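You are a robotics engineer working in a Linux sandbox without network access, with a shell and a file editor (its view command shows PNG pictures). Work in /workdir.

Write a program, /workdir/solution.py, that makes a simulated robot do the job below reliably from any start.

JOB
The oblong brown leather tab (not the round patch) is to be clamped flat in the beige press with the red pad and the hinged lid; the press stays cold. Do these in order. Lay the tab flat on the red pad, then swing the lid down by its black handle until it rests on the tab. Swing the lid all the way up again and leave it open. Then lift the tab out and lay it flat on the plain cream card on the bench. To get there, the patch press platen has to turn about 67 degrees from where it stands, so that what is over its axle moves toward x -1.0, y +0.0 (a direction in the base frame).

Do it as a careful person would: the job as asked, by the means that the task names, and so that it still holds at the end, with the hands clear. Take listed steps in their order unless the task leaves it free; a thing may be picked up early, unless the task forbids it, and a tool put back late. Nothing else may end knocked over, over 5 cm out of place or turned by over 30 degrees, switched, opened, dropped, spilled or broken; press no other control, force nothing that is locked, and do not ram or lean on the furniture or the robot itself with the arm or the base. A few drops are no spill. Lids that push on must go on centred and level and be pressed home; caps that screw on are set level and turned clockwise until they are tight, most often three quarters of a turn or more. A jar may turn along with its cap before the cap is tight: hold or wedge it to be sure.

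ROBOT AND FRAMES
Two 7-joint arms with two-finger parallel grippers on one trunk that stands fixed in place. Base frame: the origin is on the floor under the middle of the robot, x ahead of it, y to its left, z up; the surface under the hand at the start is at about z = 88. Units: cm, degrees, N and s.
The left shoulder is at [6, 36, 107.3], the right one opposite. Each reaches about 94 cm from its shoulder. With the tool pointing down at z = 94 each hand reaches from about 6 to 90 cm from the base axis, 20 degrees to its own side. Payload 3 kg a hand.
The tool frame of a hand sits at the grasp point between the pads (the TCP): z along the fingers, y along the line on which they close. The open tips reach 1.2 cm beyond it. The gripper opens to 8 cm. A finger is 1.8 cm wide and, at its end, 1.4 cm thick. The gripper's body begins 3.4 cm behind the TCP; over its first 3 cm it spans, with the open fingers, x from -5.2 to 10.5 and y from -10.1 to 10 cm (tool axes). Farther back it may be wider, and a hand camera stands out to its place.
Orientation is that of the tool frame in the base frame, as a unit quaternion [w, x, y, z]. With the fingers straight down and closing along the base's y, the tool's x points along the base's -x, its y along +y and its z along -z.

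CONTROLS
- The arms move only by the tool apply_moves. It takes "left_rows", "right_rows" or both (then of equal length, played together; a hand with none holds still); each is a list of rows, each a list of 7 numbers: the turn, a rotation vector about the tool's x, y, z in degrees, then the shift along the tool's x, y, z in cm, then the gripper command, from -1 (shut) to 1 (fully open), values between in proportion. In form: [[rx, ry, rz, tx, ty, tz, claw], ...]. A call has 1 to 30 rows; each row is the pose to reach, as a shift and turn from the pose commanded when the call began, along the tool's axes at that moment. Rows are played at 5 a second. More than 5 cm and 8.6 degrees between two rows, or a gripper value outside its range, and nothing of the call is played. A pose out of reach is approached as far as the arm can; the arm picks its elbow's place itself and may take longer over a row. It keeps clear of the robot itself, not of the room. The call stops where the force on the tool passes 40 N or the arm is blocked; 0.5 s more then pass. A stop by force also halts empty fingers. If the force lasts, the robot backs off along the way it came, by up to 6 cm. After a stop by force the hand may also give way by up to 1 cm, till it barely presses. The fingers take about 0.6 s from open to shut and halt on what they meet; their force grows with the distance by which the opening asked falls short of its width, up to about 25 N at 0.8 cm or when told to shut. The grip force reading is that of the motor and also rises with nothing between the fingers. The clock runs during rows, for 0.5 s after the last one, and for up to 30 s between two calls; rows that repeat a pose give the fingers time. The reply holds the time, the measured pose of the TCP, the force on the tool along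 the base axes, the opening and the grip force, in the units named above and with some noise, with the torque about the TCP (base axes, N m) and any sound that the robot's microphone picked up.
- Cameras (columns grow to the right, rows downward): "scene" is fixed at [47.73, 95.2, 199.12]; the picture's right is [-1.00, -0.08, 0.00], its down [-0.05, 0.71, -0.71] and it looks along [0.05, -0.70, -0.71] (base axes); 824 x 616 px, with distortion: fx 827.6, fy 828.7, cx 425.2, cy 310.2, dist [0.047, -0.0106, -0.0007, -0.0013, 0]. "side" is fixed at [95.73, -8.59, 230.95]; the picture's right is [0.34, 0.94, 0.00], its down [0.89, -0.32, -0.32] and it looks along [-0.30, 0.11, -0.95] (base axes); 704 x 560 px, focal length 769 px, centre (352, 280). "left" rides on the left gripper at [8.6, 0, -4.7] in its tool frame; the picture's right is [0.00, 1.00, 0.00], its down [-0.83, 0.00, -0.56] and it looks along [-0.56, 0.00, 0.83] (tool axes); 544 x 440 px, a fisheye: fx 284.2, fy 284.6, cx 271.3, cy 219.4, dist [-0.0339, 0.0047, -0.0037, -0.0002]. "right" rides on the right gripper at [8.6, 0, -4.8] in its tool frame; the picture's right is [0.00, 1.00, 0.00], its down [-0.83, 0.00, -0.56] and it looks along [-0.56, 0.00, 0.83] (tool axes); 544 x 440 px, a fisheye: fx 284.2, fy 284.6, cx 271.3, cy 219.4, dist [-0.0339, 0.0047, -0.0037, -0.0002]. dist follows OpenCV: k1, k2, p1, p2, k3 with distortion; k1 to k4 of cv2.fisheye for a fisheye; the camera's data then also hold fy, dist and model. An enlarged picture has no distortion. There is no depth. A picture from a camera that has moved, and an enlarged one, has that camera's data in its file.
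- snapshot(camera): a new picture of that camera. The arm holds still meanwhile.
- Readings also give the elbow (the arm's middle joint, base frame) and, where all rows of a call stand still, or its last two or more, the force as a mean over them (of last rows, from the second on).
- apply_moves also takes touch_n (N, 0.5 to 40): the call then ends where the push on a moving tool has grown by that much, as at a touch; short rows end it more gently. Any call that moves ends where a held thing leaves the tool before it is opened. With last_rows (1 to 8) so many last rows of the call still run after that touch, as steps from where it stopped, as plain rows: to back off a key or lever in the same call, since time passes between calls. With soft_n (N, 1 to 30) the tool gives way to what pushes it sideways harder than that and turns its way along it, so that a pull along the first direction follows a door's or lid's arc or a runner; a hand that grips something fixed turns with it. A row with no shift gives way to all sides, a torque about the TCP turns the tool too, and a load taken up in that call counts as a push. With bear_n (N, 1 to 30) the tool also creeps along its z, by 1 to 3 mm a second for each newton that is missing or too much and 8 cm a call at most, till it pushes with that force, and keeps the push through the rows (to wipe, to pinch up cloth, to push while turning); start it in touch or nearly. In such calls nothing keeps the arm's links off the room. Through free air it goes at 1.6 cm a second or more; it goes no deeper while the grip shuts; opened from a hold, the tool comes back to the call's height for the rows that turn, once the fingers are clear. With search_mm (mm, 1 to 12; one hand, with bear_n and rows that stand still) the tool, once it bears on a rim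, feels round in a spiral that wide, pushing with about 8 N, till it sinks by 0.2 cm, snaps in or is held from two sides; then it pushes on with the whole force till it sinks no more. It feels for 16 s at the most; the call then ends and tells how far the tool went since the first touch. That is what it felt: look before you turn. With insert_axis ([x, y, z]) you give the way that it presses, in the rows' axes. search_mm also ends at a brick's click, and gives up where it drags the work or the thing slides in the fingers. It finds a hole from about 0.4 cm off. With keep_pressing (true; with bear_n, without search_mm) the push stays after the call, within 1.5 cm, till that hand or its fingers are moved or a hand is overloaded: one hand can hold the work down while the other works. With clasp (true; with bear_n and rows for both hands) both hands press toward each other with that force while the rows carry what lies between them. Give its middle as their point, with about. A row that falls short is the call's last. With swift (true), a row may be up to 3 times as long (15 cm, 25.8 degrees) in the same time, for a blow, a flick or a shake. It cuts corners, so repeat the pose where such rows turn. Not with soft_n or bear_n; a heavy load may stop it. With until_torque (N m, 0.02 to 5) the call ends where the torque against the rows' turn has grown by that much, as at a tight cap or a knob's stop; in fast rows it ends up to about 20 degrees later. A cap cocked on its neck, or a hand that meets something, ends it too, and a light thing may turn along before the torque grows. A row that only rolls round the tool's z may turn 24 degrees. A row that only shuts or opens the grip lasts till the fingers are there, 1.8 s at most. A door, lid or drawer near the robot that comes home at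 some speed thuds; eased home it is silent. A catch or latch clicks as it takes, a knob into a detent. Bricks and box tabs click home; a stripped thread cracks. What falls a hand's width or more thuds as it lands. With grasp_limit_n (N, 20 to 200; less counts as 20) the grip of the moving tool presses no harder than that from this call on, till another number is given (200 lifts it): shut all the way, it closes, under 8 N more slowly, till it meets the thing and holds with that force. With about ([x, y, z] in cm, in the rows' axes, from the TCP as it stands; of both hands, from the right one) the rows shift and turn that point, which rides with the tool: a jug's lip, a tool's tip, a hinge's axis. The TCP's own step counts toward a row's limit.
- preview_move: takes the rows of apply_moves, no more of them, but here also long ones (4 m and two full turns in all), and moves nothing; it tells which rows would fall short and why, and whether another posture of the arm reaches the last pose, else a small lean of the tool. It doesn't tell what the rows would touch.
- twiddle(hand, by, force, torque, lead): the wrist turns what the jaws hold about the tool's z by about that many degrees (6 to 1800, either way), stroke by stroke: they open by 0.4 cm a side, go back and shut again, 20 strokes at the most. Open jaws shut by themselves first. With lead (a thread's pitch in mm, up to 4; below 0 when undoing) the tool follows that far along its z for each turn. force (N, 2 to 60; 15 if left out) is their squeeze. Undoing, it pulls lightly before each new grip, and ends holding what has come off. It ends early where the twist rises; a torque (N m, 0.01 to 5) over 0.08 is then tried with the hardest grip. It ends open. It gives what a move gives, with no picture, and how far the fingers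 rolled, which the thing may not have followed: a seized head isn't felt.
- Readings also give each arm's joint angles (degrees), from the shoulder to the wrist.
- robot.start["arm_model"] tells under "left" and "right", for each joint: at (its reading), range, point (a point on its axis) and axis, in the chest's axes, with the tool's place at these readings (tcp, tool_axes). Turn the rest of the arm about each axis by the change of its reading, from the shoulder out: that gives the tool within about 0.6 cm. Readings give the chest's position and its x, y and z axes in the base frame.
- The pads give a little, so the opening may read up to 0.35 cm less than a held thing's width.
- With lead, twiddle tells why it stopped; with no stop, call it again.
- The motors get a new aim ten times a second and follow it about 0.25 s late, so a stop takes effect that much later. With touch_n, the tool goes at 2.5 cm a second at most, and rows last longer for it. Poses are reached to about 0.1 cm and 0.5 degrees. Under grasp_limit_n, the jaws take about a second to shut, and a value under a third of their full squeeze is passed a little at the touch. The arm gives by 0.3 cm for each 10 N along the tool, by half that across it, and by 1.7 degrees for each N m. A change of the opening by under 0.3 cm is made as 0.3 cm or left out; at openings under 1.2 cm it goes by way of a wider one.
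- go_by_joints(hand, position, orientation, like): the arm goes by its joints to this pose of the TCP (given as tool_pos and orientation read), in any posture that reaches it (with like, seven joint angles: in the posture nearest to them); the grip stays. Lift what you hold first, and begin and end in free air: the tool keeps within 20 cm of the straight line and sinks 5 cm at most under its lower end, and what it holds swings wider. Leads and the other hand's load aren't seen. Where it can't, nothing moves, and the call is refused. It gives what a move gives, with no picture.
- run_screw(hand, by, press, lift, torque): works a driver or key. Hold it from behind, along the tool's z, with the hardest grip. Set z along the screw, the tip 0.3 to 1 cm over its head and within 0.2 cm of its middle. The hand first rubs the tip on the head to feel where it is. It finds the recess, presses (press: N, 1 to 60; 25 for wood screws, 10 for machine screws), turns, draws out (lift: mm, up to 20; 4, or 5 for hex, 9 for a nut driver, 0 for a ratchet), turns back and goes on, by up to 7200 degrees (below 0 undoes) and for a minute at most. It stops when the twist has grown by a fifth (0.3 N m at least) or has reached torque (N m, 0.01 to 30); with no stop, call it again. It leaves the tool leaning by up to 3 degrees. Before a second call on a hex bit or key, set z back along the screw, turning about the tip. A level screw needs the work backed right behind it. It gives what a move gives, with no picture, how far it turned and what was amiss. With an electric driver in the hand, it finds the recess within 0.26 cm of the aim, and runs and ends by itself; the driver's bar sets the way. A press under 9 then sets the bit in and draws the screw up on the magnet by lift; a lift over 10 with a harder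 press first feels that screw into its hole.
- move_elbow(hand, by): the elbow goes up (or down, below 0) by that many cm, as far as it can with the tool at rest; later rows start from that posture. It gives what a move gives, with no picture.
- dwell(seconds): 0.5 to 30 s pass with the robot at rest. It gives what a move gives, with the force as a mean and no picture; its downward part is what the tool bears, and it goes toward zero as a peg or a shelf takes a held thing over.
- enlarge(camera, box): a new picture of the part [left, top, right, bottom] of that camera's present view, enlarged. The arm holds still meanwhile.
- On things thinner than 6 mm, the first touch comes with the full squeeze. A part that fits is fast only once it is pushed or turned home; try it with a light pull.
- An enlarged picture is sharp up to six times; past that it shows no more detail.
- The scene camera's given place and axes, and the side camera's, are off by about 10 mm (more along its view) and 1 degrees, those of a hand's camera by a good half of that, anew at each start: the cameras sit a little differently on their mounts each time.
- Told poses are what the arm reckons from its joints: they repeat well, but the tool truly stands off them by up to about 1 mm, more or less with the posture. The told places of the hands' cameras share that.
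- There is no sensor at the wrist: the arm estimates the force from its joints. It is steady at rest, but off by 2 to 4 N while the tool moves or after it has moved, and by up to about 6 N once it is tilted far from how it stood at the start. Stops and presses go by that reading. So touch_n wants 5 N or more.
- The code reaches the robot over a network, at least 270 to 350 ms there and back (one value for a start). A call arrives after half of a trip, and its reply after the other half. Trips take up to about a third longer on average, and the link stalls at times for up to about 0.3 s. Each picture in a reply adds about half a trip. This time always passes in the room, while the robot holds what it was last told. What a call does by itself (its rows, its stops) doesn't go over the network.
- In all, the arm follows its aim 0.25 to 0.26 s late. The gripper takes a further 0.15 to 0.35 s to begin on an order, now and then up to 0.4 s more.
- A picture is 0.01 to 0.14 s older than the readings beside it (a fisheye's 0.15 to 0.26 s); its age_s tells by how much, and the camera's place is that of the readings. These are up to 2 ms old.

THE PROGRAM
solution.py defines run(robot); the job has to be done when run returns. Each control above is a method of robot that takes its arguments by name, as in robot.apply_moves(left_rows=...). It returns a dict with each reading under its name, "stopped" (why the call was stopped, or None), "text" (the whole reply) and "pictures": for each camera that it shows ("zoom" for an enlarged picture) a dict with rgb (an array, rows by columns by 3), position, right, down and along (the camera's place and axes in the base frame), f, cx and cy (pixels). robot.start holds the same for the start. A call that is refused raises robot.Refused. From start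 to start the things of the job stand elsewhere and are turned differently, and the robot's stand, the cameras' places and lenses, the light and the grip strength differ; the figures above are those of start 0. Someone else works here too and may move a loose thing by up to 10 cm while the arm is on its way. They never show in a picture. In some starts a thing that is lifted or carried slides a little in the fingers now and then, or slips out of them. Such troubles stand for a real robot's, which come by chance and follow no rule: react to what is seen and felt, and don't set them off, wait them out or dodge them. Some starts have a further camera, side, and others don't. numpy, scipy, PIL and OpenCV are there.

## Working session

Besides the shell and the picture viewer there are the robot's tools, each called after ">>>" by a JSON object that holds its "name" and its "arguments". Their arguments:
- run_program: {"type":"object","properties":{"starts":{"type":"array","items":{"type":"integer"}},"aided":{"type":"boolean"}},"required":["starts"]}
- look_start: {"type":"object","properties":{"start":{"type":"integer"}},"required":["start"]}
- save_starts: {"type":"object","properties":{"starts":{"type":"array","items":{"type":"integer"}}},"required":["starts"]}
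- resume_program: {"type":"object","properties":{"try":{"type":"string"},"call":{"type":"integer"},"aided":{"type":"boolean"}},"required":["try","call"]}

Start 0 reads:
t: 0.0
left_tool_pos: [43.57, 21.34, 142.47]
left_orientation: [-0.003, -0.001, 1.0, -0.002]
left_force: [0.0, 0.0, 0.0]
left_ft_torque: [0.0, 0.0, 0.0]
left_grip_width: 8.0
left_gripper_force: 0.0
left_joint angles: [8.9, -14.9, 9.1, 80.4, 2.9, 114.6, 19.0]
left_elbow: [5.6, 34.79, 139.91]
right_tool_pos: [43.56, -21.34, 139.54]
right_orientation: [0.0, -0.001, 1.0, -0.001]
right_force: [0.0, 0.0, 0.0]
right_ft_torque: [0.0, 0.0, 0.0]
right_grip_width: 8.0
right_gripper_force: 0.0
right_joint angles: [9.1, -18.5, 8.9, 89.1, 2.9, 109.3, 18.3]
right_elbow: [3.51, -35.1, 139.89]
chest position: [0.02, -0.0, 107.31]
chest axes: [[1.0, 0.0, 0.0], [0.0, 1.0, 0.0], [0.0, 0.0, 1.0]]
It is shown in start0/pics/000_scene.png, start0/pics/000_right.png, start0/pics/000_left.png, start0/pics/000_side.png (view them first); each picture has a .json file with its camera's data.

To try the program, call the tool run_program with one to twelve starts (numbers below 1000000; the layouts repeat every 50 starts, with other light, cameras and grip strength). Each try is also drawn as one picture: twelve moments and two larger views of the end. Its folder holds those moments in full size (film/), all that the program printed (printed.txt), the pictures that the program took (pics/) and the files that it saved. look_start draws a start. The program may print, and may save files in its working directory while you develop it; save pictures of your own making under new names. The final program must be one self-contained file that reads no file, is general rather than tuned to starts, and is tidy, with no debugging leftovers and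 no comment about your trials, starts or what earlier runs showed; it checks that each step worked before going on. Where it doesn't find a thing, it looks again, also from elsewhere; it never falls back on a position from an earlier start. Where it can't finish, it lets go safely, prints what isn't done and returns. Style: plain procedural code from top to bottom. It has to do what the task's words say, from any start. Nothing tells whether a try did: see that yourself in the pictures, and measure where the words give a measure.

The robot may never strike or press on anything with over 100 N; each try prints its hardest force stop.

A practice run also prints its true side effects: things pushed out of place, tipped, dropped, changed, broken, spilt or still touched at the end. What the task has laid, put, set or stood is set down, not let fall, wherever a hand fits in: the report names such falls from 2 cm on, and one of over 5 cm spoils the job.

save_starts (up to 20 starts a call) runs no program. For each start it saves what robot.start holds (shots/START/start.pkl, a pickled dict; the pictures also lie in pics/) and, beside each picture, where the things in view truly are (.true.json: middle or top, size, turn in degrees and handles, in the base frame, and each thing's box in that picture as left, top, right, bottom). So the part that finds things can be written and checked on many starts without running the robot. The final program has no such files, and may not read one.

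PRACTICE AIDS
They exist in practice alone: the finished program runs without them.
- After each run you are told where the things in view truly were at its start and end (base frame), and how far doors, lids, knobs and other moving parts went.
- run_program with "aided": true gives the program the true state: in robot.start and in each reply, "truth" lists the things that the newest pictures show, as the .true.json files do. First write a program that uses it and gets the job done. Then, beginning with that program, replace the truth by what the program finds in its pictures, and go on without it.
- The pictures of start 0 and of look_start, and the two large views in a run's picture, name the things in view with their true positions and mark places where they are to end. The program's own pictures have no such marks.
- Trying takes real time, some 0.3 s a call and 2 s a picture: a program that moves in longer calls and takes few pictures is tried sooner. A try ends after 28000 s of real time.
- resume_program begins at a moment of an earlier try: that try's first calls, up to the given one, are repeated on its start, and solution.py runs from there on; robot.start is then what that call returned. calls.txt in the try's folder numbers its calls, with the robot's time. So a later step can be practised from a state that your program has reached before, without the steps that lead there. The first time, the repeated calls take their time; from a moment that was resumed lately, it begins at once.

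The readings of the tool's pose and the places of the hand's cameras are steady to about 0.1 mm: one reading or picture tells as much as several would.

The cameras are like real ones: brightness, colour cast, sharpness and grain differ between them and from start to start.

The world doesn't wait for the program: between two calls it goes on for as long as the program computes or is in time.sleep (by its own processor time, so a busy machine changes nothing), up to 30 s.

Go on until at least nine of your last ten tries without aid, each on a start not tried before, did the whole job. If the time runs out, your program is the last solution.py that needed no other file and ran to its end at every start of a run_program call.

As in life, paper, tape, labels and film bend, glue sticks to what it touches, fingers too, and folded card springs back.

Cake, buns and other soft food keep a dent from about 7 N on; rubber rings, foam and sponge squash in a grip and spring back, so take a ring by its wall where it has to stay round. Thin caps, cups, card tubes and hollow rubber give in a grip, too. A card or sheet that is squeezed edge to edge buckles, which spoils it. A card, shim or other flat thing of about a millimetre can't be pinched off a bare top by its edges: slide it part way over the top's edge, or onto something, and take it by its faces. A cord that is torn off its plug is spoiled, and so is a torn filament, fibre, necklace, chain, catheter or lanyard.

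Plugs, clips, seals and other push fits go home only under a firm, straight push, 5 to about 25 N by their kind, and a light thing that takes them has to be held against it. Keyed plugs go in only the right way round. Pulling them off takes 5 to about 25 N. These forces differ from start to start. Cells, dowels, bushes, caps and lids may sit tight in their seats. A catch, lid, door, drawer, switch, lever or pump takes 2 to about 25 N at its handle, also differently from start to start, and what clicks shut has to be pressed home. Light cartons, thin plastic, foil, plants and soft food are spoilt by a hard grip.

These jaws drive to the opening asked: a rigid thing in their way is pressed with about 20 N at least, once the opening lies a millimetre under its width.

```bash
cd /workdir; ls -laR . | head -60; cat start0/pics/*.json
```

```text
.:
total 16
drwxr-xr-x  4 agent agent 4096 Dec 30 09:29 .
drwxr-xr-x 22 root  root  4096 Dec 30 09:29 ..
drwxr-xr-x  2 agent agent 4096 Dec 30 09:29 pics
drwxr-xr-x  3 agent agent 4096 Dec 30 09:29 start0

./pics:
total 8
drwxr-xr-x 2 agent agent 4096 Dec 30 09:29 .
drwxr-xr-x 4 agent agent 4096 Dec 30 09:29 ..

./start0:
total 12
drwxr-xr-x 3 agent agent 4096 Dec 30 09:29 .
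drwxr-xr-x 4 agent agent 4096 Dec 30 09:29 ..
drwxr-xr-x 2 agent agent 4096 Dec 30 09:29 pics

./start0/pics:
total 1808
drwxr-xr-x 2 agent agent   4096 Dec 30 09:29 .
drwxr-xr-x 3 agent agent   4096 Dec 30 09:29 ..
-rw-r--r-- 1 agent agent    272 Jan  1  1970 000_left.json
-rw-r--r-- 1 agent agent 289818 Jan  1  1970 000_left.png
-rw-r--r-- 1 agent agent    273 Jan  1  1970 000_right.json
-rw-r--r-- 1 agent agent 344014 Jan  1  1970 000_right.png
-rw-r--r-- 1 agent agent    275 Jan  1  1970 000_scene.json
-rw-r--r-- 1 agent agent 577033 Jan  1  1970 000_scene.png
-rw-r--r-- 1 agent agent    195 Jan  1  1970 000_side.json
-rw-r--r-- 1 agent agent 613918 Jan  1  1970 000_side.png
{"position": [34.99, 21.35, 147.29], "right": [-0.0023, 1.0, -0.0034], "down": [0.8297, 0.0039, 0.5582], "along": [0.5582, -0.0016, -0.8297], "f": 284.2, "cx": 271.3, "cy": 219.4, "fy": 284.6, "dist": [-0.0339, 0.0047, -0.0037, -0.0002], "model": "fisheye", "age_s": 0.21}{"position": [35.01, -21.29, 144.37], "right": [-0.002, 1.0, -0.0015], "down": [0.8265, 0.0026, 0.5629], "along": [0.5629, -0.0002, -0.8265], "f": 284.2, "cx": 271.3, "cy": 219.4, "fy": 284.6, "dist": [-0.0339, 0.0047, -0.0037, -0.0002], "model": "fisheye", "age_s": 0.191}{"position": [47.73, 95.2, 199.12], "right": [-0.9972, -0.0751, 0.0], "down": [-0.0531, 0.7055, -0.7067], "along": [0.0531, -0.7047, -0.7075], "f": 827.6, "cx": 425.2, "cy": 310.2, "fy": 828.7, "dist": [0.047, -0.0106, -0.0007, -0.0013, 0], "model": "radial", "age_s": 0.032}{"position": [95.73, -8.59, 230.95], "right": [0.3367, 0.9416, 0.0], "down": [0.8913, -0.3187, -0.3225], "along": [-0.3037, 0.1086, -0.9466], "f": 769.3, "cx": 352.0, "cy": 280.0, "age_s": 0.033}
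```

View /workdir/start0/pics/000_scene.png

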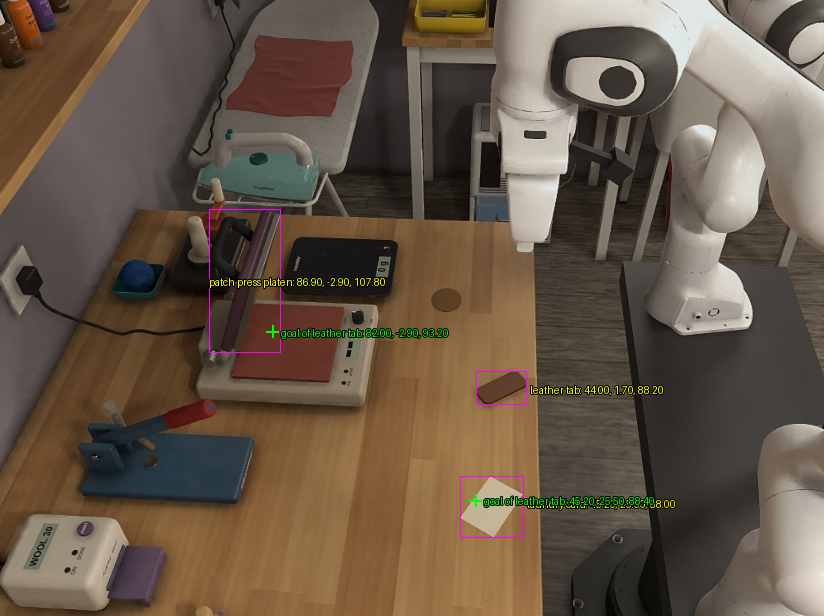

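View /workdir/start0/pics/000_side.png

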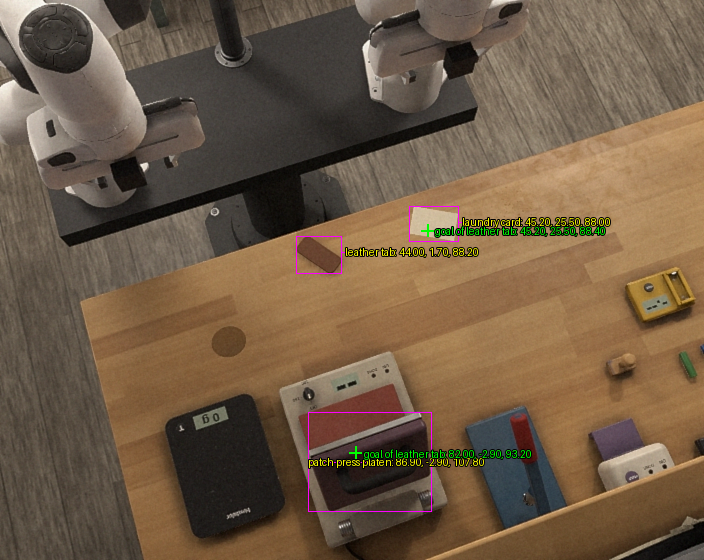

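View /workdir/start0/pics/000_left.png

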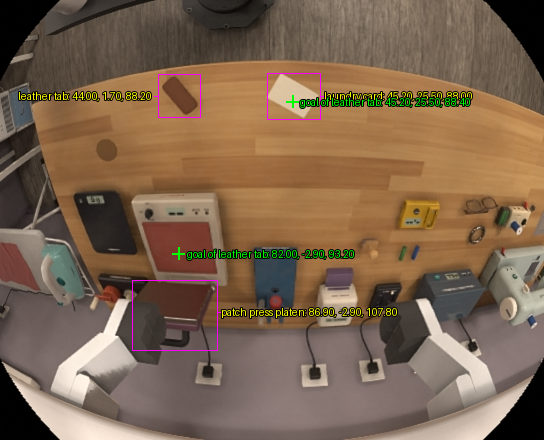

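View /workdir/start0/pics/000_right.png

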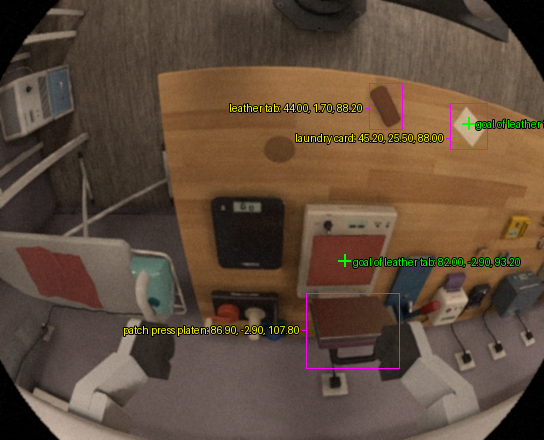

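>>> {"name": "save_starts", "arguments": {"starts": [0,1,2,3,4,5,6,7,8,9,10,11,12,13,14,15,16,17,18,19]}}

```text
shots/0: start.pkl, pics/000_scene.true.json, pics/000_right.true.json, pics/000_left.true.json, pics/000_side.true.json
shots/1: start.pkl, pics/000_scene.true.json, pics/000_right.true.json, pics/000_left.true.json, pics/000_side.true.json
shots/2: start.pkl, pics/000_scene.true.json, pics/000_right.true.json, pics/000_left.true.json, pics/000_side.true.json
shots/3: start.pkl, pics/000_scene.true.json, pics/000_right.true.json, pics/000_left.true.json, pics/000_side.true.json
shots/4: start.pkl, pics/000_scene.true.json, pics/000_right.true.json, pics/000_left.true.json, pics/000_side.true.json
shots/5: start.pkl, pics/000_scene.true.json, pics/000_right.true.json, pics/000_left.true.json, pics/000_side.true.json
shots/6: start.pkl, pics/000_scene.true.json, pics/000_right.true.json, pics/000_left.true.json, pics/000_side.true.json
shots/7: start.pkl, pics/000_scene.true.json, pics/000_right.true.json, pics/000_left.true.json, pics/000_side.true.json
shots/8: start.pkl, pics/000_scene.true.json, pics/000_right.true.json, pics/000_left.true.json, pics/000_side.true.json
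shots/9: start.pkl, pics/000_scene.true.json, pics/000_right.true.json, pics/000_left.true.json, pics/000_side.true.json
shots/10: start.pkl, pics/000_scene.true.json, pics/000_right.true.json, pics/000_left.true.json, pics/000_side.true.json
shots/11: start.pkl, pics/000_scene.true.json, pics/000_right.true.json, pics/000_left.true.json, pics/000_side.true.json
shots/12: start.pkl, pics/000_scene.true.json, pics/000_right.true.json, pics/000_left.true.json, pics/000_side.true.json
shots/13: start.pkl, pics/000_scene.true.json, pics/000_right.true.json, pics/000_left.true.json, pics/000_side.true.json
shots/14: start.pkl, pics/000_scene.true.json, pics/000_right.true.json, pics/000_left.true.json, pics/000_side.true.json
shots/15: start.pkl, pics/000_scene.true.json, pics/000_right.true.json, pics/000_left.true.json, pics/000_side.true.json
shots/16: start.pkl, pics/000_scene.true.json, pics/000_right.true.json, pics/000_left.true.json, pics/000_side.true.json
shots/17: start.pkl, pics/000_scene.true.json, pics/000_right.true.json, pics/000_left.true.json, pics/000_side.true.json
shots/18: start.pkl, pics/000_scene.true.json, pics/000_right.true.json, pics/000_left.true.json, pics/000_side.true.json
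shots/19: start.pkl, pics/000_scene.true.json, pics/000_right.true.json, pics/000_left.true.json, pics/000_side.true.json
```

```bash
cd /workdir; ls -R shots | head -40; cat shots/0/pics/*.true.json; nproc; free -g; python3 -c "import cv2,numpy,scipy;print(cv2.__version__,numpy.__version__,scipy.__version__)"; python3 -V
```

```text
shots:
0
1
10
11
12
13
14
15
16
17
18
19
2
3
4
5
6
7
8
9

shots/0:
pics
start.pkl

shots/0/pics:
000_left.json
000_left.png
000_left.true.json
000_right.json
000_right.png
000_right.true.json
000_scene.json
000_scene.png
000_scene.true.json
000_side.json
000_side.png
000_side.true.json

{"time_s": 0.0, "things": [{"name": "leather tab", "centre": [44.0, 1.7, 88.2], "size": [9.0, 4.0, 0.5], "yaw": 35.0, "tilt": 0, "foot_top_z": [88.0, 88.5], "box": [158, 74, 200, 117]}, {"name": "patch press pad", "top": [82.0, -2.9, 93.2], "size": [18.0, 16.0], "yaw": -90.0}, {"name": "patch press platen", "centre": [86.9, -2.9, 107.8], "handles": [[89.9, -2.9, 116.4]], "moves": "turns", "axis": [0.0, 1.0, 0.0], "pivot": [93.5, -2.9, 98.0], "now": 69.6, "shut_open": [0.0, 70.0], "box": [132, 280, 217, 350]}, {"name": "laundry card", "centre": [45.2, 25.5, 88.0], "size": [9.0, 6.0, 0.1], "yaw": 60.0, "tilt": 0, "foot_top_z": [88.0, 88.1], "box": [267, 73, 320, 119]}]}{"time_s": 0.0, "things": [{"name": "leather tab", "centre": [44.0, 1.7, 88.2], "size": [9.0, 4.0, 0.5], "yaw": 35.0, "tilt": 0, "foot_top_z": [88.0, 88.5], "box": [369, 83, 402, 129]}, {"name": "patch press pad", "top": [82.0, -2.9, 93.2], "size": [18.0, 16.0], "yaw": -90.0}, {"name": "patch press platen", "centre": [86.9, -2.9, 107.8], "handles": [[89.9, -2.9, 116.4]], "moves": "turns", "axis": [0.0, 1.0, 0.0], "pivot": [93.5, -2.9, 98.0], "now": 69.6, "shut_open": [0.0, 70.0], "box": [306, 293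, 399, 368]}, {"name": "laundry card", "centre": [45.2, 25.5, 88.0], "size": [9.0, 6.0, 0.1], "yaw": 60.0, "tilt": 0, "foot_top_z": [88.0, 88.1], "box": [450, 103, 487, 149]}]}{"time_s": 0.0, "things": [{"name": "leather tab", "centre": [44.0, 1.7, 88.2], "size": [9.0, 4.0, 0.5], "yaw": 35.0, "tilt": 0, "foot_top_z": [88.0, 88.5], "box": [476, 371, 526, 404]}, {"name": "patch press pad", "top": [82.0, -2.9, 93.2], "size": [18.0, 16.0], "yaw": -90.0}, {"name": "patch press platen", "centre": [86.9, -2.9, 107.8], "handles": [[89.9, -2.9, 116.4]], "moves": "turns", "axis": [0.0, 1.0, 0.0], "pivot": [93.5, -2.9, 98.0], "now": 69.6, "shut_open": [0.0, 70.0], "box": [209, 209, 280, 352]}, {"name": "laundry card", "centre": [45.2, 25.5, 88.0], "size": [9.0, 6.0, 0.1], "yaw": 60.0, "tilt": 0, "foot_top_z": [88.0, 88.1], "box": [460, 476, 523, 537]}]}{"time_s": 0.0, "things": [{"name": "leather tab", "centre": [44.0, 1.7, 88.2], "size": [9.0, 4.0, 0.5], "yaw": 35.0, "tilt": 0, "foot_top_z": [88.0, 88.5], "box": [296, 236, 341, 273]}, {"name": "patch press pad", "top": [82.0, -2.9, 93.2], "size": [18.0, 16.0], "yaw": -90.0}, {"name": "patch press platen", "centre": [86.9, -2.9, 107.8], "handles": [[89.9, -2.9, 116.4]], "moves": "turns", "axis": [0.0, 1.0, 0.0], "pivot": [93.5, -2.9, 98.0], "now": 69.6, "shut_open": [0.0, 70.0], "box": [308, 412, 431, 511]}, {"name": "laundry card", "centre": [45.2, 25.5, 88.0], "size": [9.0, 6.0, 0.1], "yaw": 60.0, "tilt": 0, "foot_top_z": [88.0, 88.1], "box": [409, 206, 458, 241]}]}2
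               total        used        free      shared  buff/cache   available
Mem:               3           0           3           0           0           3
Swap:              0           0           0
4.12.0 2.3.5 1.16.1
Python 3.13.15
```

>>> {"name": "save_starts", "arguments": {"starts": [20,21,22,23,24,25,26,27,28,29,30,31,32,33,34,35,36,37,38,39]}}

```text
shots/20: start.pkl, pics/000_scene.true.json, pics/000_right.true.json, pics/000_left.true.json, pics/000_side.true.json
shots/21: start.pkl, pics/000_scene.true.json, pics/000_right.true.json, pics/000_left.true.json, pics/000_side.true.json
shots/22: start.pkl, pics/000_scene.true.json, pics/000_right.true.json, pics/000_left.true.json, pics/000_side.true.json
shots/23: start.pkl, pics/000_scene.true.json, pics/000_right.true.json, pics/000_left.true.json, pics/000_side.true.json
shots/24: start.pkl, pics/000_scene.true.json, pics/000_right.true.json, pics/000_left.true.json, pics/000_side.true.json
shots/25: start.pkl, pics/000_scene.true.json, pics/000_right.true.json, pics/000_left.true.json, pics/000_side.true.json
shots/26: start.pkl, pics/000_scene.true.json, pics/000_right.true.json, pics/000_left.true.json, pics/000_side.true.json
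shots/27: start.pkl, pics/000_scene.true.json, pics/000_right.true.json, pics/000_left.true.json, pics/000_side.true.json
shots/28: start.pkl, pics/000_scene.true.json, pics/000_right.true.json, pics/000_left.true.json, pics/000_side.true.json
shots/29: start.pkl, pics/000_scene.true.json, pics/000_right.true.json, pics/000_left.true.json, pics/000_side.true.json
shots/30: start.pkl, pics/000_scene.true.json, pics/000_right.true.json, pics/000_left.true.json, pics/000_side.true.json
shots/31: start.pkl, pics/000_scene.true.json, pics/000_right.true.json, pics/000_left.true.json, pics/000_side.true.json
shots/32: start.pkl, pics/000_scene.true.json, pics/000_right.true.json, pics/000_left.true.json, pics/000_side.true.json
shots/33: start.pkl, pics/000_scene.true.json, pics/000_right.true.json, pics/000_left.true.json, pics/000_side.true.json
shots/34: start.pkl, pics/000_scene.true.json, pics/000_right.true.json, pics/000_left.true.json, pics/000_side.true.json
shots/35: start.pkl, pics/000_scene.true.json, pics/000_right.true.json, pics/000_left.true.json, pics/000_side.true.json
shots/36: start.pkl, pics/000_scene.true.json, pics/000_right.true.json, pics/000_left.true.json, pics/000_side.true.json
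shots/37: start.pkl, pics/000_scene.true.json, pics/000_right.true.json, pics/000_left.true.json, pics/000_side.true.json
shots/38: start.pkl, pics/000_scene.true.json, pics/000_right.true.json, pics/000_left.true.json, pics/000_side.true.json
shots/39: start.pkl, pics/000_scene.true.json, pics/000_right.true.json, pics/000_left.true.json, pics/000_side.true.json
```

```bash
cd /workdir; cat > /tmp/summ.py <<'E'
import pickle,json,glob,os,numpy as np
for s in sorted(map(int,os.listdir('shots'))):
    st=pickle.load(open(f'shots/{s}/start.pkl','rb'))
    th={}
    vis={}
    for f in glob.glob(f'shots/{s}/pics/*.true.json'):
        for t in json.load(open(f))['things']:
            th[t['name']]=t
            vis.setdefault(t['name'],[]).append(f.split('000_')[1][:2])
    print(s,list(st['pictures']),st['left_tool_pos'],st['right_tool_pos'],st['chest position'])
    for n,t in th.items():
        print('    ',n,{k:v for k,v in t.items() if k not in('name','box','moves','tilt')},vis[n])
E
python3 /tmp/summ.py | head -110
```

```text
0 ['scene', 'right', 'left', 'side'] [43.57, 21.34, 142.47] [43.56, -21.34, 139.54] [0.02, -0.0, 107.31]
     leather tab {'centre': [44.0, 1.7, 88.2], 'size': [9.0, 4.0, 0.5], 'yaw': 35.0, 'foot_top_z': [88.0, 88.5]} ['si', 'sc', 'ri', 'le']
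     patch press pad {'top': [82.0, -2.9, 93.2], 'size': [18.0, 16.0], 'yaw': -90.0} ['si', 'sc', 'ri', 'le']
     patch press platen {'centre': [86.9, -2.9, 107.8], 'handles': [[89.9, -2.9, 116.4]], 'axis': [0.0, 1.0, 0.0], 'pivot': [93.5, -2.9, 98.0], 'now': 69.6, 'shut_open': [0.0, 70.0]} ['si', 'sc', 'ri', 'le']
     laundry card {'centre': [45.2, 25.5, 88.0], 'size': [9.0, 6.0, 0.1], 'yaw': 60.0, 'foot_top_z': [88.0, 88.1]} ['si', 'sc', 'ri', 'le']
1 ['scene', 'right', 'left', 'side'] [42.9, 22.53, 142.51] [31.44, -11.86, 144.9] [-0.01, -0.0, 107.3]
     leather tab {'centre': [46.5, 20.7, 88.2], 'size': [9.0, 4.0, 0.5], 'yaw': -71.0, 'foot_top_z': [88.0, 88.5]} ['si', 'sc', 'ri', 'le']
     patch press pad {'top': [77.0, -2.9, 93.2], 'size': [18.0, 16.0], 'yaw': -90.0} ['si', 'sc', 'ri', 'le']
     patch press platen {'centre': [81.9, -2.9, 107.8], 'handles': [[84.9, -2.9, 116.4]], 'axis': [0.0, 1.0, 0.0], 'pivot': [88.5, -2.9, 98.0], 'now': 69.6, 'shut_open': [0.0, 70.0]} ['si', 'sc', 'ri', 'le']
     laundry card {'centre': [47.8, 0.1, 88.0], 'size': [9.0, 6.0, 0.1], 'yaw': -94.0, 'foot_top_z': [88.0, 88.1]} ['si', 'sc', 'ri', 'le']
2 ['scene', 'right', 'left', 'side'] [44.64, 19.07, 141.84] [51.03, -21.62, 138.29] [-0.01, -0.01, 107.29]
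     leather tab {'centre': [46.0, 9.6, 88.2], 'size': [9.0, 4.0, 0.5], 'yaw': -125.0, 'foot_top_z': [88.0, 88.5]} ['si', 'sc', 'ri', 'le']
     patch press pad {'top': [77.0, -7.9, 93.2], 'size': [18.0, 16.0], 'yaw': -90.0} ['si', 'sc', 'ri', 'le']
     patch press platen {'centre': [81.9, -7.9, 107.8], 'handles': [[84.9, -7.9, 116.4]], 'axis': [0.0, 1.0, 0.0], 'pivot': [88.5, -7.9, 98.0], 'now': 69.6, 'shut_open': [0.0, 70.0]} ['si', 'sc', 'ri', 'le']
     laundry card {'centre': [56.3, 30.8, 88.0], 'size': [9.0, 6.0, 0.1], 'yaw': 163.0, 'foot_top_z': [88.0, 88.1]} ['si', 'sc', 'ri', 'le']
3 ['scene', 'right', 'left', 'side'] [44.08, 20.28, 141.06] [38.09, -15.31, 142.23] [-0.01, 0.0, 107.3]
     leather tab {'centre': [44.9, 19.6, 88.2], 'size': [9.0, 4.0, 0.5], 'yaw': -76.0, 'foot_top_z': [88.0, 88.5]} ['si', 'sc', 'ri', 'le']
     patch press pad {'top': [82.0, -2.9, 93.2], 'size': [18.0, 16.0], 'yaw': -90.0} ['si', 'sc', 'ri', 'le']
     patch press platen {'centre': [86.9, -2.9, 107.8], 'handles': [[89.9, -2.9, 116.4]], 'axis': [0.0, 1.0, 0.0], 'pivot': [93.5, -2.9, 98.0], 'now': 69.6, 'shut_open': [0.0, 70.0]} ['si', 'sc', 'ri', 'le']
     laundry card {'centre': [55.5, 7.3, 88.0], 'size': [9.0, 6.0, 0.1], 'yaw': 6.0, 'foot_top_z': [88.0, 88.1]} ['si', 'sc', 'ri', 'le']
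4 ['scene', 'right', 'left', 'side'] [33.13, 5.49, 142.74] [46.77, -28.71, 141.09] [-0.02, 0.01, 107.31]
     leather tab {'centre': [55.3, -4.7, 88.2], 'size': [9.0, 4.0, 0.5], 'yaw': -63.0, 'foot_top_z': [88.0, 88.5]} ['si', 'sc', 'ri', 'le']
     patch press pad {'top': [77.0, -17.9, 93.2], 'size': [18.0, 16.0], 'yaw': -90.0} ['si', 'sc', 'ri', 'le']
     patch press platen {'centre': [81.9, -17.9, 107.8], 'handles': [[84.9, -17.9, 116.4]], 'axis': [0.0, 1.0, 0.0], 'pivot': [88.5, -17.9, 98.0], 'now': 69.6, 'shut_open': [0.0, 70.0]} ['si', 'sc', 'ri', 'le']
     laundry card {'centre': [44.2, 17.4, 88.0], 'size': [9.0, 6.0, 0.1], 'yaw': 147.0, 'foot_top_z': [88.0, 88.1]} ['si', 'sc', 'ri', 'le']
5 ['scene', 'right', 'left', 'side'] [45.43, 17.14, 140.82] [45.13, -17.81, 140.31] [-0.01, -0.0, 107.31]
     leather tab {'centre': [43.9, -5.0, 88.2], 'size': [9.0, 4.0, 0.5], 'yaw': -71.0, 'foot_top_z': [88.0, 88.5]} ['si', 'sc', 'ri', 'le']
     patch press pad {'top': [77.0, -7.9, 93.2], 'size': [18.0, 16.0], 'yaw': -90.0} ['si', 'sc', 'ri', 'le']
     patch press platen {'centre': [81.9, -7.9, 107.8], 'handles': [[84.9, -7.9, 116.4]], 'axis': [0.0, 1.0, 0.0], 'pivot': [88.5, -7.9, 98.0], 'now': 69.6, 'shut_open': [0.0, 70.0]} ['si', 'sc', 'ri', 'le']
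     laundry card {'centre': [51.0, 28.7, 88.0], 'size': [9.0, 6.0, 0.1], 'yaw': -101.0, 'foot_top_z': [88.0, 88.1]} ['si', 'sc', 'ri', 'le']
6 ['scene', 'right', 'left', 'side'] [38.52, 14.03, 142.1] [36.05, -19.77, 145.58] [-0.01, -0.01, 107.29]
     leather tab {'centre': [50.7, -9.3, 88.2], 'size': [9.0, 4.0, 0.5], 'yaw': -92.0, 'foot_top_z': [88.0, 88.5]} ['si', 'sc', 'ri', 'le']
     patch press pad {'top': [77.0, -7.8, 93.2], 'size': [18.0, 16.0], 'yaw': -90.0} ['si', 'sc', 'ri', 'le']
     patch press platen {'centre': [81.9, -7.8, 107.8], 'handles': [[84.9, -7.8, 116.4]], 'axis': [0.0, 1.0, 0.0], 'pivot': [88.5, -7.8, 98.0], 'now': 69.6, 'shut_open': [0.0, 70.0]} ['si', 'sc', 'ri', 'le']
     laundry card {'centre': [52.6, 20.5, 88.0], 'size': [9.0, 6.0, 0.1], 'yaw': 80.0, 'foot_top_z': [88.0, 88.1]} ['si', 'sc', 'ri', 'le']
7 ['scene', 'right', 'left', 'side'] [45.91, 15.68, 137.2] [42.58, -23.22, 142.86] [-0.02, 0.01, 107.29]
     leather tab {'centre': [42.7, 1.8, 88.2], 'size': [9.0, 4.0, 0.5], 'yaw': 148.0, 'foot_top_z': [88.0, 88.5]} ['si', 'sc', 'ri', 'le']
     patch press pad {'top': [77.0, -7.9, 93.2], 'size': [18.0, 16.0], 'yaw': -90.0} ['si', 'sc', 'ri', 'le']
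     patch press platen {'centre': [81.9, -7.9, 107.8], 'handles': [[84.9, -7.9, 116.4]], 'axis': [0.0, 1.0, 0.0], 'pivot': [88.5, -7.9, 98.0], 'now': 69.6, 'shut_open': [0.0, 70.0]} ['si', 'sc', 'ri', 'le']
     laundry card {'centre': [46.9, 38.3, 88.0], 'size': [9.0, 6.0, 0.1], 'yaw': -23.0, 'foot_top_z': [88.0, 88.1]} ['si', 'sc', 'ri', 'le']
8 ['scene', 'right', 'left', 'side'] [44.05, 20.37, 136.24] [46.73, -13.05, 136.0] [0.01, 0.0, 107.29]
     leather tab {'centre': [51.6, 6.5, 88.2], 'size': [9.0, 4.0, 0.5], 'yaw': -142.0, 'foot_top_z': [88.0, 88.5]} ['si', 'sc', 'ri', 'le']
     patch press pad {'top': [77.0, 2.1, 93.2], 'size': [18.0, 16.0], 'yaw': -90.0} ['si', 'sc', 'ri', 'le']
     patch press platen {'centre': [81.9, 2.1, 107.8], 'handles': [[84.9, 2.1, 116.4]], 'axis': [0.0, 1.0, 0.0], 'pivot': [88.5, 2.1, 98.0], 'now': 69.6, 'shut_open': [0.0, 70.0]} ['si', 'sc', 'ri', 'le']
     laundry card {'centre': [55.6, 47.1, 88.0], 'size': [9.0, 6.0, 0.1], 'yaw': 73.0, 'foot_top_z': [88.0, 88.1]} ['si', 'sc', 'ri', 'le']
9 ['scene', 'right', 'left', 'side'] [30.57, 14.08, 146.11] [47.44, -23.42, 136.4] [-0.0, 0.0, 107.3]
     leather tab {'centre': [47.8, 3.0, 88.2], 'size': [9.0, 4.0, 0.5], 'yaw': 46.0, 'foot_top_z': [88.0, 88.5]} ['si', 'sc', 'ri', 'le']
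     patch press pad {'top': [77.0, -2.8, 93.2], 'size': [18.0, 16.0], 'yaw': -90.0} ['si', 'sc', 'ri', 'le']
     patch press platen {'centre': [81.9, -2.8, 107.8], 'handles': [[84.9, -2.8, 116.4]], 'axis': [0.0, 1.0, 0.0], 'pivot': [88.5, -2.8, 98.0], 'now': 69.6, 'shut_open': [0.0, 70.0]} ['si', 'sc', 'ri', 'le']
     laundry card {'centre': [59.0, 27.9, 88.0], 'size': [9.0, 6.0, 0.1], 'yaw': -142.0, 'foot_top_z': [88.0, 88.1]} ['si', 'sc', 'ri', 'le']
10 ['scene', 'right', 'left', 'side'] [32.31, 9.09, 144.36] [43.49, -21.52, 137.03] [0.02, 0.01, 107.3]
     leather tab {'centre': [42.7, 5.6, 88.2], 'size': [9.0, 4.0, 0.5], 'yaw': -172.0, 'foot_top_z': [88.0, 88.5]} ['si', 'sc', 'ri', 'le']
     patch press pad {'top': [77.0, -7.9, 93.2], 'size': [18.0, 16.0], 'yaw': -90.0} ['si', 'sc', 'ri', 'le']
     patch press platen {'centre': [81.9, -7.9, 107.8], 'handles': [[84.9, -7.9, 116.4]], 'axis': [0.0, 1.0, 0.0], 'pivot': [88.5, -7.9, 98.0], 'now': 69.6, 'shut_open': [0.0, 70.0]} ['si', 'sc', 'ri', 'le']
     laundry card {'centre': [46.7, 18.3, 88.0], 'size': [9.0, 6.0, 0.1], 'yaw': -100.0, 'foot_top_z': [88.0, 88.1]} ['si', 'sc', 'ri', 'le']
11 ['scene', 'right', 'left', 'side'] [45.89, 15.91, 139.98] [41.47, -25.19, 141.57] [-0.01, -0.0, 107.32]
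     leather tab {'centre': [45.5, -7.0, 88.2], 'size': [9.0, 4.0, 0.5], 'yaw': 131.0, 'foot_top_z': [88.0, 88.5]} ['si', 'sc', 'ri', 'le']
     patch press pad {'top': [77.0, -12.9, 93.2], 'size': [18.0, 16.0], 'yaw': -90.0} ['si', 'sc', 'ri', 'le']
     patch press platen {'centre': [81.9, -12.9, 107.8], 'handles': [[84.9, -12.9, 116.4]], 'axis': [0.0, 1.0, 0.0], 'pivot': [88.5, -12.9, 98.0], 'now': 69.6, 'shut_open': [0.0, 70.0]} ['si', 'sc', 'ri', 'le']
     laundry card {'centre': [50.5, 10.3, 88.0], 'size': [9.0, 6.0, 0.1], 'yaw': -164.0, 'foot_top_z': [88.0, 88.1]} ['si', 'sc', 'ri', 'le']
12 ['scene', 'right', 'left', 'side'] [32.6, 8.09, 143.45] [41.55, -25.08, 142.9] [0.0, 0.0, 107.29]
     leather tab {'centre': [59.0, 4.4, 88.2], 'size': [9.0, 4.0, 0.5], 'yaw': 63.0, 'foot_top_z': [88.0, 88.5]} ['si', 'sc', 'ri', 'le']
     patch press pad {'top': [82.0, -7.9, 93.2], 'size': [18.0, 16.0], 'yaw': -90.0} ['si', 'sc', 'ri', 'le']
     patch press platen {'centre': [86.9, -7.9, 107.8], 'handles': [[89.9, -7.9, 116.4]], 'axis': [0.0, 1.0, 0.0], 'pivot': [93.5, -7.9, 98.0], 'now': 69.6, 'shut_open': [0.0, 70.0]} ['si', 'sc', 'ri', 'le']
     laundry card {'centre': [47.7, 3.0, 88.0], 'size': [9.0, 6.0, 0.1], 'yaw': -12.0, 'foot_top_z': [88.0, 88.1]} ['si', 'sc', 'ri', 'le']
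13 ['scene', 'right', 'left', 'side'] [37.59, 16.58, 143.28] [45.68, -16.29, 138.31] [-0.0, -0.02, 107.31]
     leather tab {'centre': [44.4, -0.1, 88.2], 'size': [9.0, 4.0, 0.5], 'yaw': -44.0, 'foot_top_z': [88.0, 88.5]} ['si', 'sc', 'ri', 'le']
     patch press pad {'top': [77.0, -7.9, 93.2], 'size': [18.0, 16.0], 'yaw': -90.0} ['si', 'sc', 'ri', 'le']
     patch press platen {'centre': [81.9, -7.9, 107.8], 'handles': [[84.9, -7.9, 116.4]], 'axis': [0.0, 1.0, 0.0], 'pivot': [88.5, -7.9, 98.0], 'now': 69.6, 'shut_open': [0.0, 70.0]} ['si', 'sc', 'ri', 'le']
     laundry card {'centre': [49.1, 41.8, 88.0], 'size': [9.0, 6.0, 0.1], 'yaw': -160.0, 'foot_top_z': [88.0, 88.1]} ['si', 'sc', 'ri', 'le']
14 ['scene', 'right', 'left', 'side'] [41.18, 25.63, 139.64] [30.76, -13.42, 145.56] [0.0, 0.02, 107.31]
     leather tab {'centre': [50.1, 14.8, 88.2], 'size': [9.0, 4.0, 0.5], 'yaw': -37.0, 'foot_top_z': [88.0, 88.5]} ['si', 'sc', 'ri', 'le']
     patch press pad {'top': [82.0, -2.8, 93.2], 'size': [18.0, 16.0], 'yaw': -90.0} ['si', 'sc', 'ri', 'le']
     patch press platen {'centre': [86.9, -2.8, 107.8], 'handles': [[89.9, -2.8, 116.4]], 'axis': [0.0, 1.0, 0.0], 'pivot': [93.5, -2.8, 98.0], 'now': 69.6, 'shut_open': [0.0, 70.0]} ['si', 'sc', 'ri', 'le']
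     laundry card {'centre': [60.4, 43.8, 88.0], 'size': [9.0, 6.0, 0.1], 'yaw': -135.0, 'foot_top_z': [88.0, 88.1]} ['si', 'sc', 'ri', 'le']
15 ['scene', 'right', 'left', 'side'] [32.2, 9.48, 145.1] [43.53, -21.38, 140.0] [-0.0, -0.0, 107.31]
     leather tab {'centre': [52.8, 12.7, 88.2], 'size': [9.0, 4.0, 0.5], 'yaw': -178.0, 'foot_top_z': [88.0, 88.5]} ['si', 'sc', 'ri', 'le']
     patch press pad {'top': [77.0, -7.9, 93.2], 'size': [18.0, 16.0], 'yaw': -90.0} ['si', 'sc', 'ri', 'le']
     patch press platen {'centre': [81.9, -7.9, 107.8], 'handles': [[84.9, -7.9, 116.4]], 'axis': [0.0, 1.0, 0.0], 'pivot': [88.5, -7.9, 98.0], 'now': 69.6, 'shut_open': [0.0, 70.0]} ['si', 'sc', 'ri', 'le']
     laundry card {'centre': [52.2, 20.0, 88.0], 'size': [9.0, 6.0, 0.1], 'yaw': -157.0, 'foot_top_z': [88.0, 88.1]} ['si', 'sc', 'ri', 'le']
16 ['scene', 'right', 'left', 'side'] [32.39, 8.81, 145.87] [38.0, -15.51, 141.92] [-0.0, -0.0, 107.31]
     leather tab {'centre': [57.3, 1.0, 88.2], 'size': [9.0, 4.0, 0.5], 'yaw': -109.0, 'foot_top_z': [88.0, 88.5]} ['si', 'sc', 'ri', 'le']
     patch press pad {'top': [77.0, -7.8, 93.2], 'size': [18.0, 16.0], 'yaw': -90.0} ['si', 'sc', 'ri', 'le']
     patch press platen {'centre': [81.9, -7.8, 107.8], 'handles': [[84.9, -7.8, 116.4]], 'axis': [0.0, 1.0, 0.0], 'pivot': [88.5, -7.8, 98.0], 'now': 69.6, 'shut_open': [0.0, 70.0]} ['si', 'sc', 'ri', 'le']
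     laundry card {'centre': [44.2, 19.7, 88.0], 'size': [9.0, 6.0, 0.1], 'yaw': -45.0, 'foot_top_z': [88.0, 88.1]} ['si', 'sc', 'ri', 'le']
17 ['scene', 'right', 'left', 'side'] [40.27, 8.16, 140.33] [36.73, -18.22, 144.39] [0.0, 0.01, 107.3]
     leather tab {'centre': [49.3, 2.3, 88.2], 'size': [9.0, 4.0, 0.5], 'yaw': 167.0, 'foot_top_z': [88.0, 88.5]} ['si', 'sc', 'ri', 'le']
     patch press pad {'top': [77.0, -12.9, 93.2], 'size': [18.0, 16.0], 'yaw': -90.0} ['si', 'sc', 'ri', 'le']
     patch press platen {'centre': [81.9, -12.9, 107.8], 'handles': [[84.9, -12.9, 116.4]], 'axis': [0.0, 1.0, 0.0], 'pivot': [88.5, -12.9, 98.0], 'now': 69.6, 'shut_open': [0.0, 70.0]} ['si', 'sc', 'ri', 'le']
     laundry card {'centre': [36.2, 11.0, 88.0], 'size': [9.0, 6.0, 0.1], 'yaw': 78.0, 'foot_top_z': [88.0, 88.1]} ['si', 'sc', 'ri', 'le']
18 ['scene', 'right', 'left', 'side'] [46.23, 14.56, 135.77] [36.27, -19.22, 144.93] [0.0, 0.01, 107.29]
     leather tab {'centre': [39.6, -0.7, 88.2], 'size': [9.0, 4.0, 0.5], 'yaw': 17.0, 'foot_top_z': [88.0, 88.5]} ['si', 'sc', 'ri', 'le']
     patch press pad {'top': [77.0, -7.9, 93.2], 'size': [18.0, 16.0], 'yaw': -90.0} ['si', 'sc', 'ri', 'le']
     patch press platen {'centre': [81.9, -7.9, 107.8], 'handles': [[84.9, -7.9, 116.4]], 'axis': [0.0, 1.0, 0.0], 'pivot': [88.5, -7.9, 98.0], 'now': 69.6, 'shut_open': [0.0, 70.0]} ['si', 'sc', 'ri', 'le']
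     laundry card {'centre': [43.1, 27.4, 88.0], 'size': [9.0, 6.0, 0.1], 'yaw': 11.0, 'foot_top_z': [88.0, 88.1]} ['si', 'sc', 'ri', 'le']
19 ['scene', 'right', 'left', 'side'] [32.17, 9.69, 145.31] [49.63, -33.87, 136.46] [-0.01, 0.0, 107.3]
     leather tab {'centre': [44.7, -8.3, 88.2], 'size': [9.0, 4.0, 0.5], 'yaw': -77.0, 'foot_top_z': [88.0, 88.5]} ['si', 'sc', 'ri', 'le']
     patch press pad {'top': [77.0, -12.8, 93.2], 'size': [18.0, 16.0], 'yaw': -90.0} ['si', 'sc', 'ri', 'le']
     patch press platen {'centre': [81.9, -12.8, 107.8], 'handles': [[84.9, -12.8, 116.4]], 'axis': [0.0, 1.0, 0.0], 'pivot': [88.5, -12.8, 98.0], 'now': 69.6, 'shut_open': [0.0, 70.0]} ['si', 'sc', 'ri', 'le']
     laundry card {'centre': [44.9, 12.4, 88.0], 'size': [9.0, 6.0, 0.1], 'yaw': 135.0, 'foot_top_z': [88.0, 88.1]} ['si', 'sc', 'ri', 'le']
20 ['scene', 'right', 'left', 'side'] [38.04, 15.42, 143.17] [36.81, -18.22, 144.97] [-0.0, -0.0, 107.29]
     leather tab {'centre': [39.8, 16.7, 88.2], 'size': [9.0, 4.0, 0.5], 'yaw': -178.0, 'foot_top_z': [88.0, 88.5]} ['si', 'sc', 'ri', 'le']
     patch press pad {'top': [77.0, -12.9, 93.2], 'size': [18.0, 16.0], 'yaw': -90.0} ['si', 'sc', 'ri', 'le']
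     patch press platen {'centre': [81.9, -12.9, 107.8], 'handles': [[84.9, -12.9, 116.4]], 'axis': [0.0, 1.0, 0.0], 'pivot': [88.5, -12.9, 98.0], 'now': 69.6, 'shut_open': [0.0, 70.0]} ['si', 'sc', 'ri', 'le']
     laundry card {'centre': [54.0, 22.5, 88.0], 'size': [9.0, 6.0, 0.1], 'yaw': -111.0, 'foot_top_z': [88.0, 88.1]} ['si', 'sc', 'ri', 'le']
21 ['scene', 'right', 'left', 'side'] [32.57, 8.18, 142.96] [37.59, -16.5, 143.66] [0.01, 0.01, 107.31]
     leather tab {'centre': [54.4, 9.3, 88.2], 'size': [9.0, 4.0, 0.5], 'yaw': -169.0, 'foot_top_z': [88.0, 88.5]} ['si', 'sc', 'ri', 'le']
     patch press pad {'top': [77.0, -7.9, 93.2], 'size': [18.0, 16.0], 'yaw': -90.0} ['si', 'sc', 'ri', 'le']
     patch press platen {'centre': [81.9, -7.9, 107.8], 'handles': [[84.9, -7.9, 116.4]], 'axis': [0.0, 1.0, 0.0], 'pivot': [88.5, -7.9, 98.0], 'now': 69.6, 'shut_open': [0.0, 70.0]} ['si', 'sc', 'ri', 'le']
     laundry card {'centre': [42.3, -0.8, 88.0], 'size': [9.0, 6.0, 0.1], 'yaw': -73.0, 'foot_top_z': [88.0, 88.1]} ['si', 'sc', 'ri', 'le']Traceback (most recent call last):
  File "/tmp/summ.py", line 10, in <module>
    print(s,list(st['pictures']),st['left_tool_pos'],st['right_tool_pos'],st['chest position'])
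    ~~~~~^^^^^^^^^^^^^^^^^^^^^^^^^^^^^^^^^^^^^^^^^^^^^^^^^^^^^^^^^^^^^^^^^^^^^^^^^^^^^^^^^^^^^^
BrokenPipeError: [Errno 32] Broken pipe
```

>>> {"name": "save_starts", "arguments": {"starts": [40,41,42,43,44,45,46,47,48,49]}}

```text
shots/40: start.pkl, pics/000_scene.true.json, pics/000_right.true.json, pics/000_left.true.json, pics/000_side.true.json
shots/41: start.pkl, pics/000_scene.true.json, pics/000_right.true.json, pics/000_left.true.json, pics/000_side.true.json
shots/42: start.pkl, pics/000_scene.true.json, pics/000_right.true.json, pics/000_left.true.json, pics/000_side.true.json
shots/43: start.pkl, pics/000_scene.true.json, pics/000_right.true.json, pics/000_left.true.json, pics/000_side.true.json
shots/44: start.pkl, pics/000_scene.true.json, pics/000_right.true.json, pics/000_left.true.json, pics/000_side.true.json
shots/45: start.pkl, pics/000_scene.true.json, pics/000_right.true.json, pics/000_left.true.json, pics/000_side.true.json
shots/46: start.pkl, pics/000_scene.true.json, pics/000_right.true.json, pics/000_left.true.json, pics/000_side.true.json
shots/47: start.pkl, pics/000_scene.true.json, pics/000_right.true.json, pics/000_left.true.json, pics/000_side.true.json
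shots/48: start.pkl, pics/000_scene.true.json, pics/000_right.true.json, pics/000_left.true.json, pics/000_side.true.json
shots/49: start.pkl, pics/000_scene.true.json, pics/000_right.true.json, pics/000_left.true.json, pics/000_side.true.json
```

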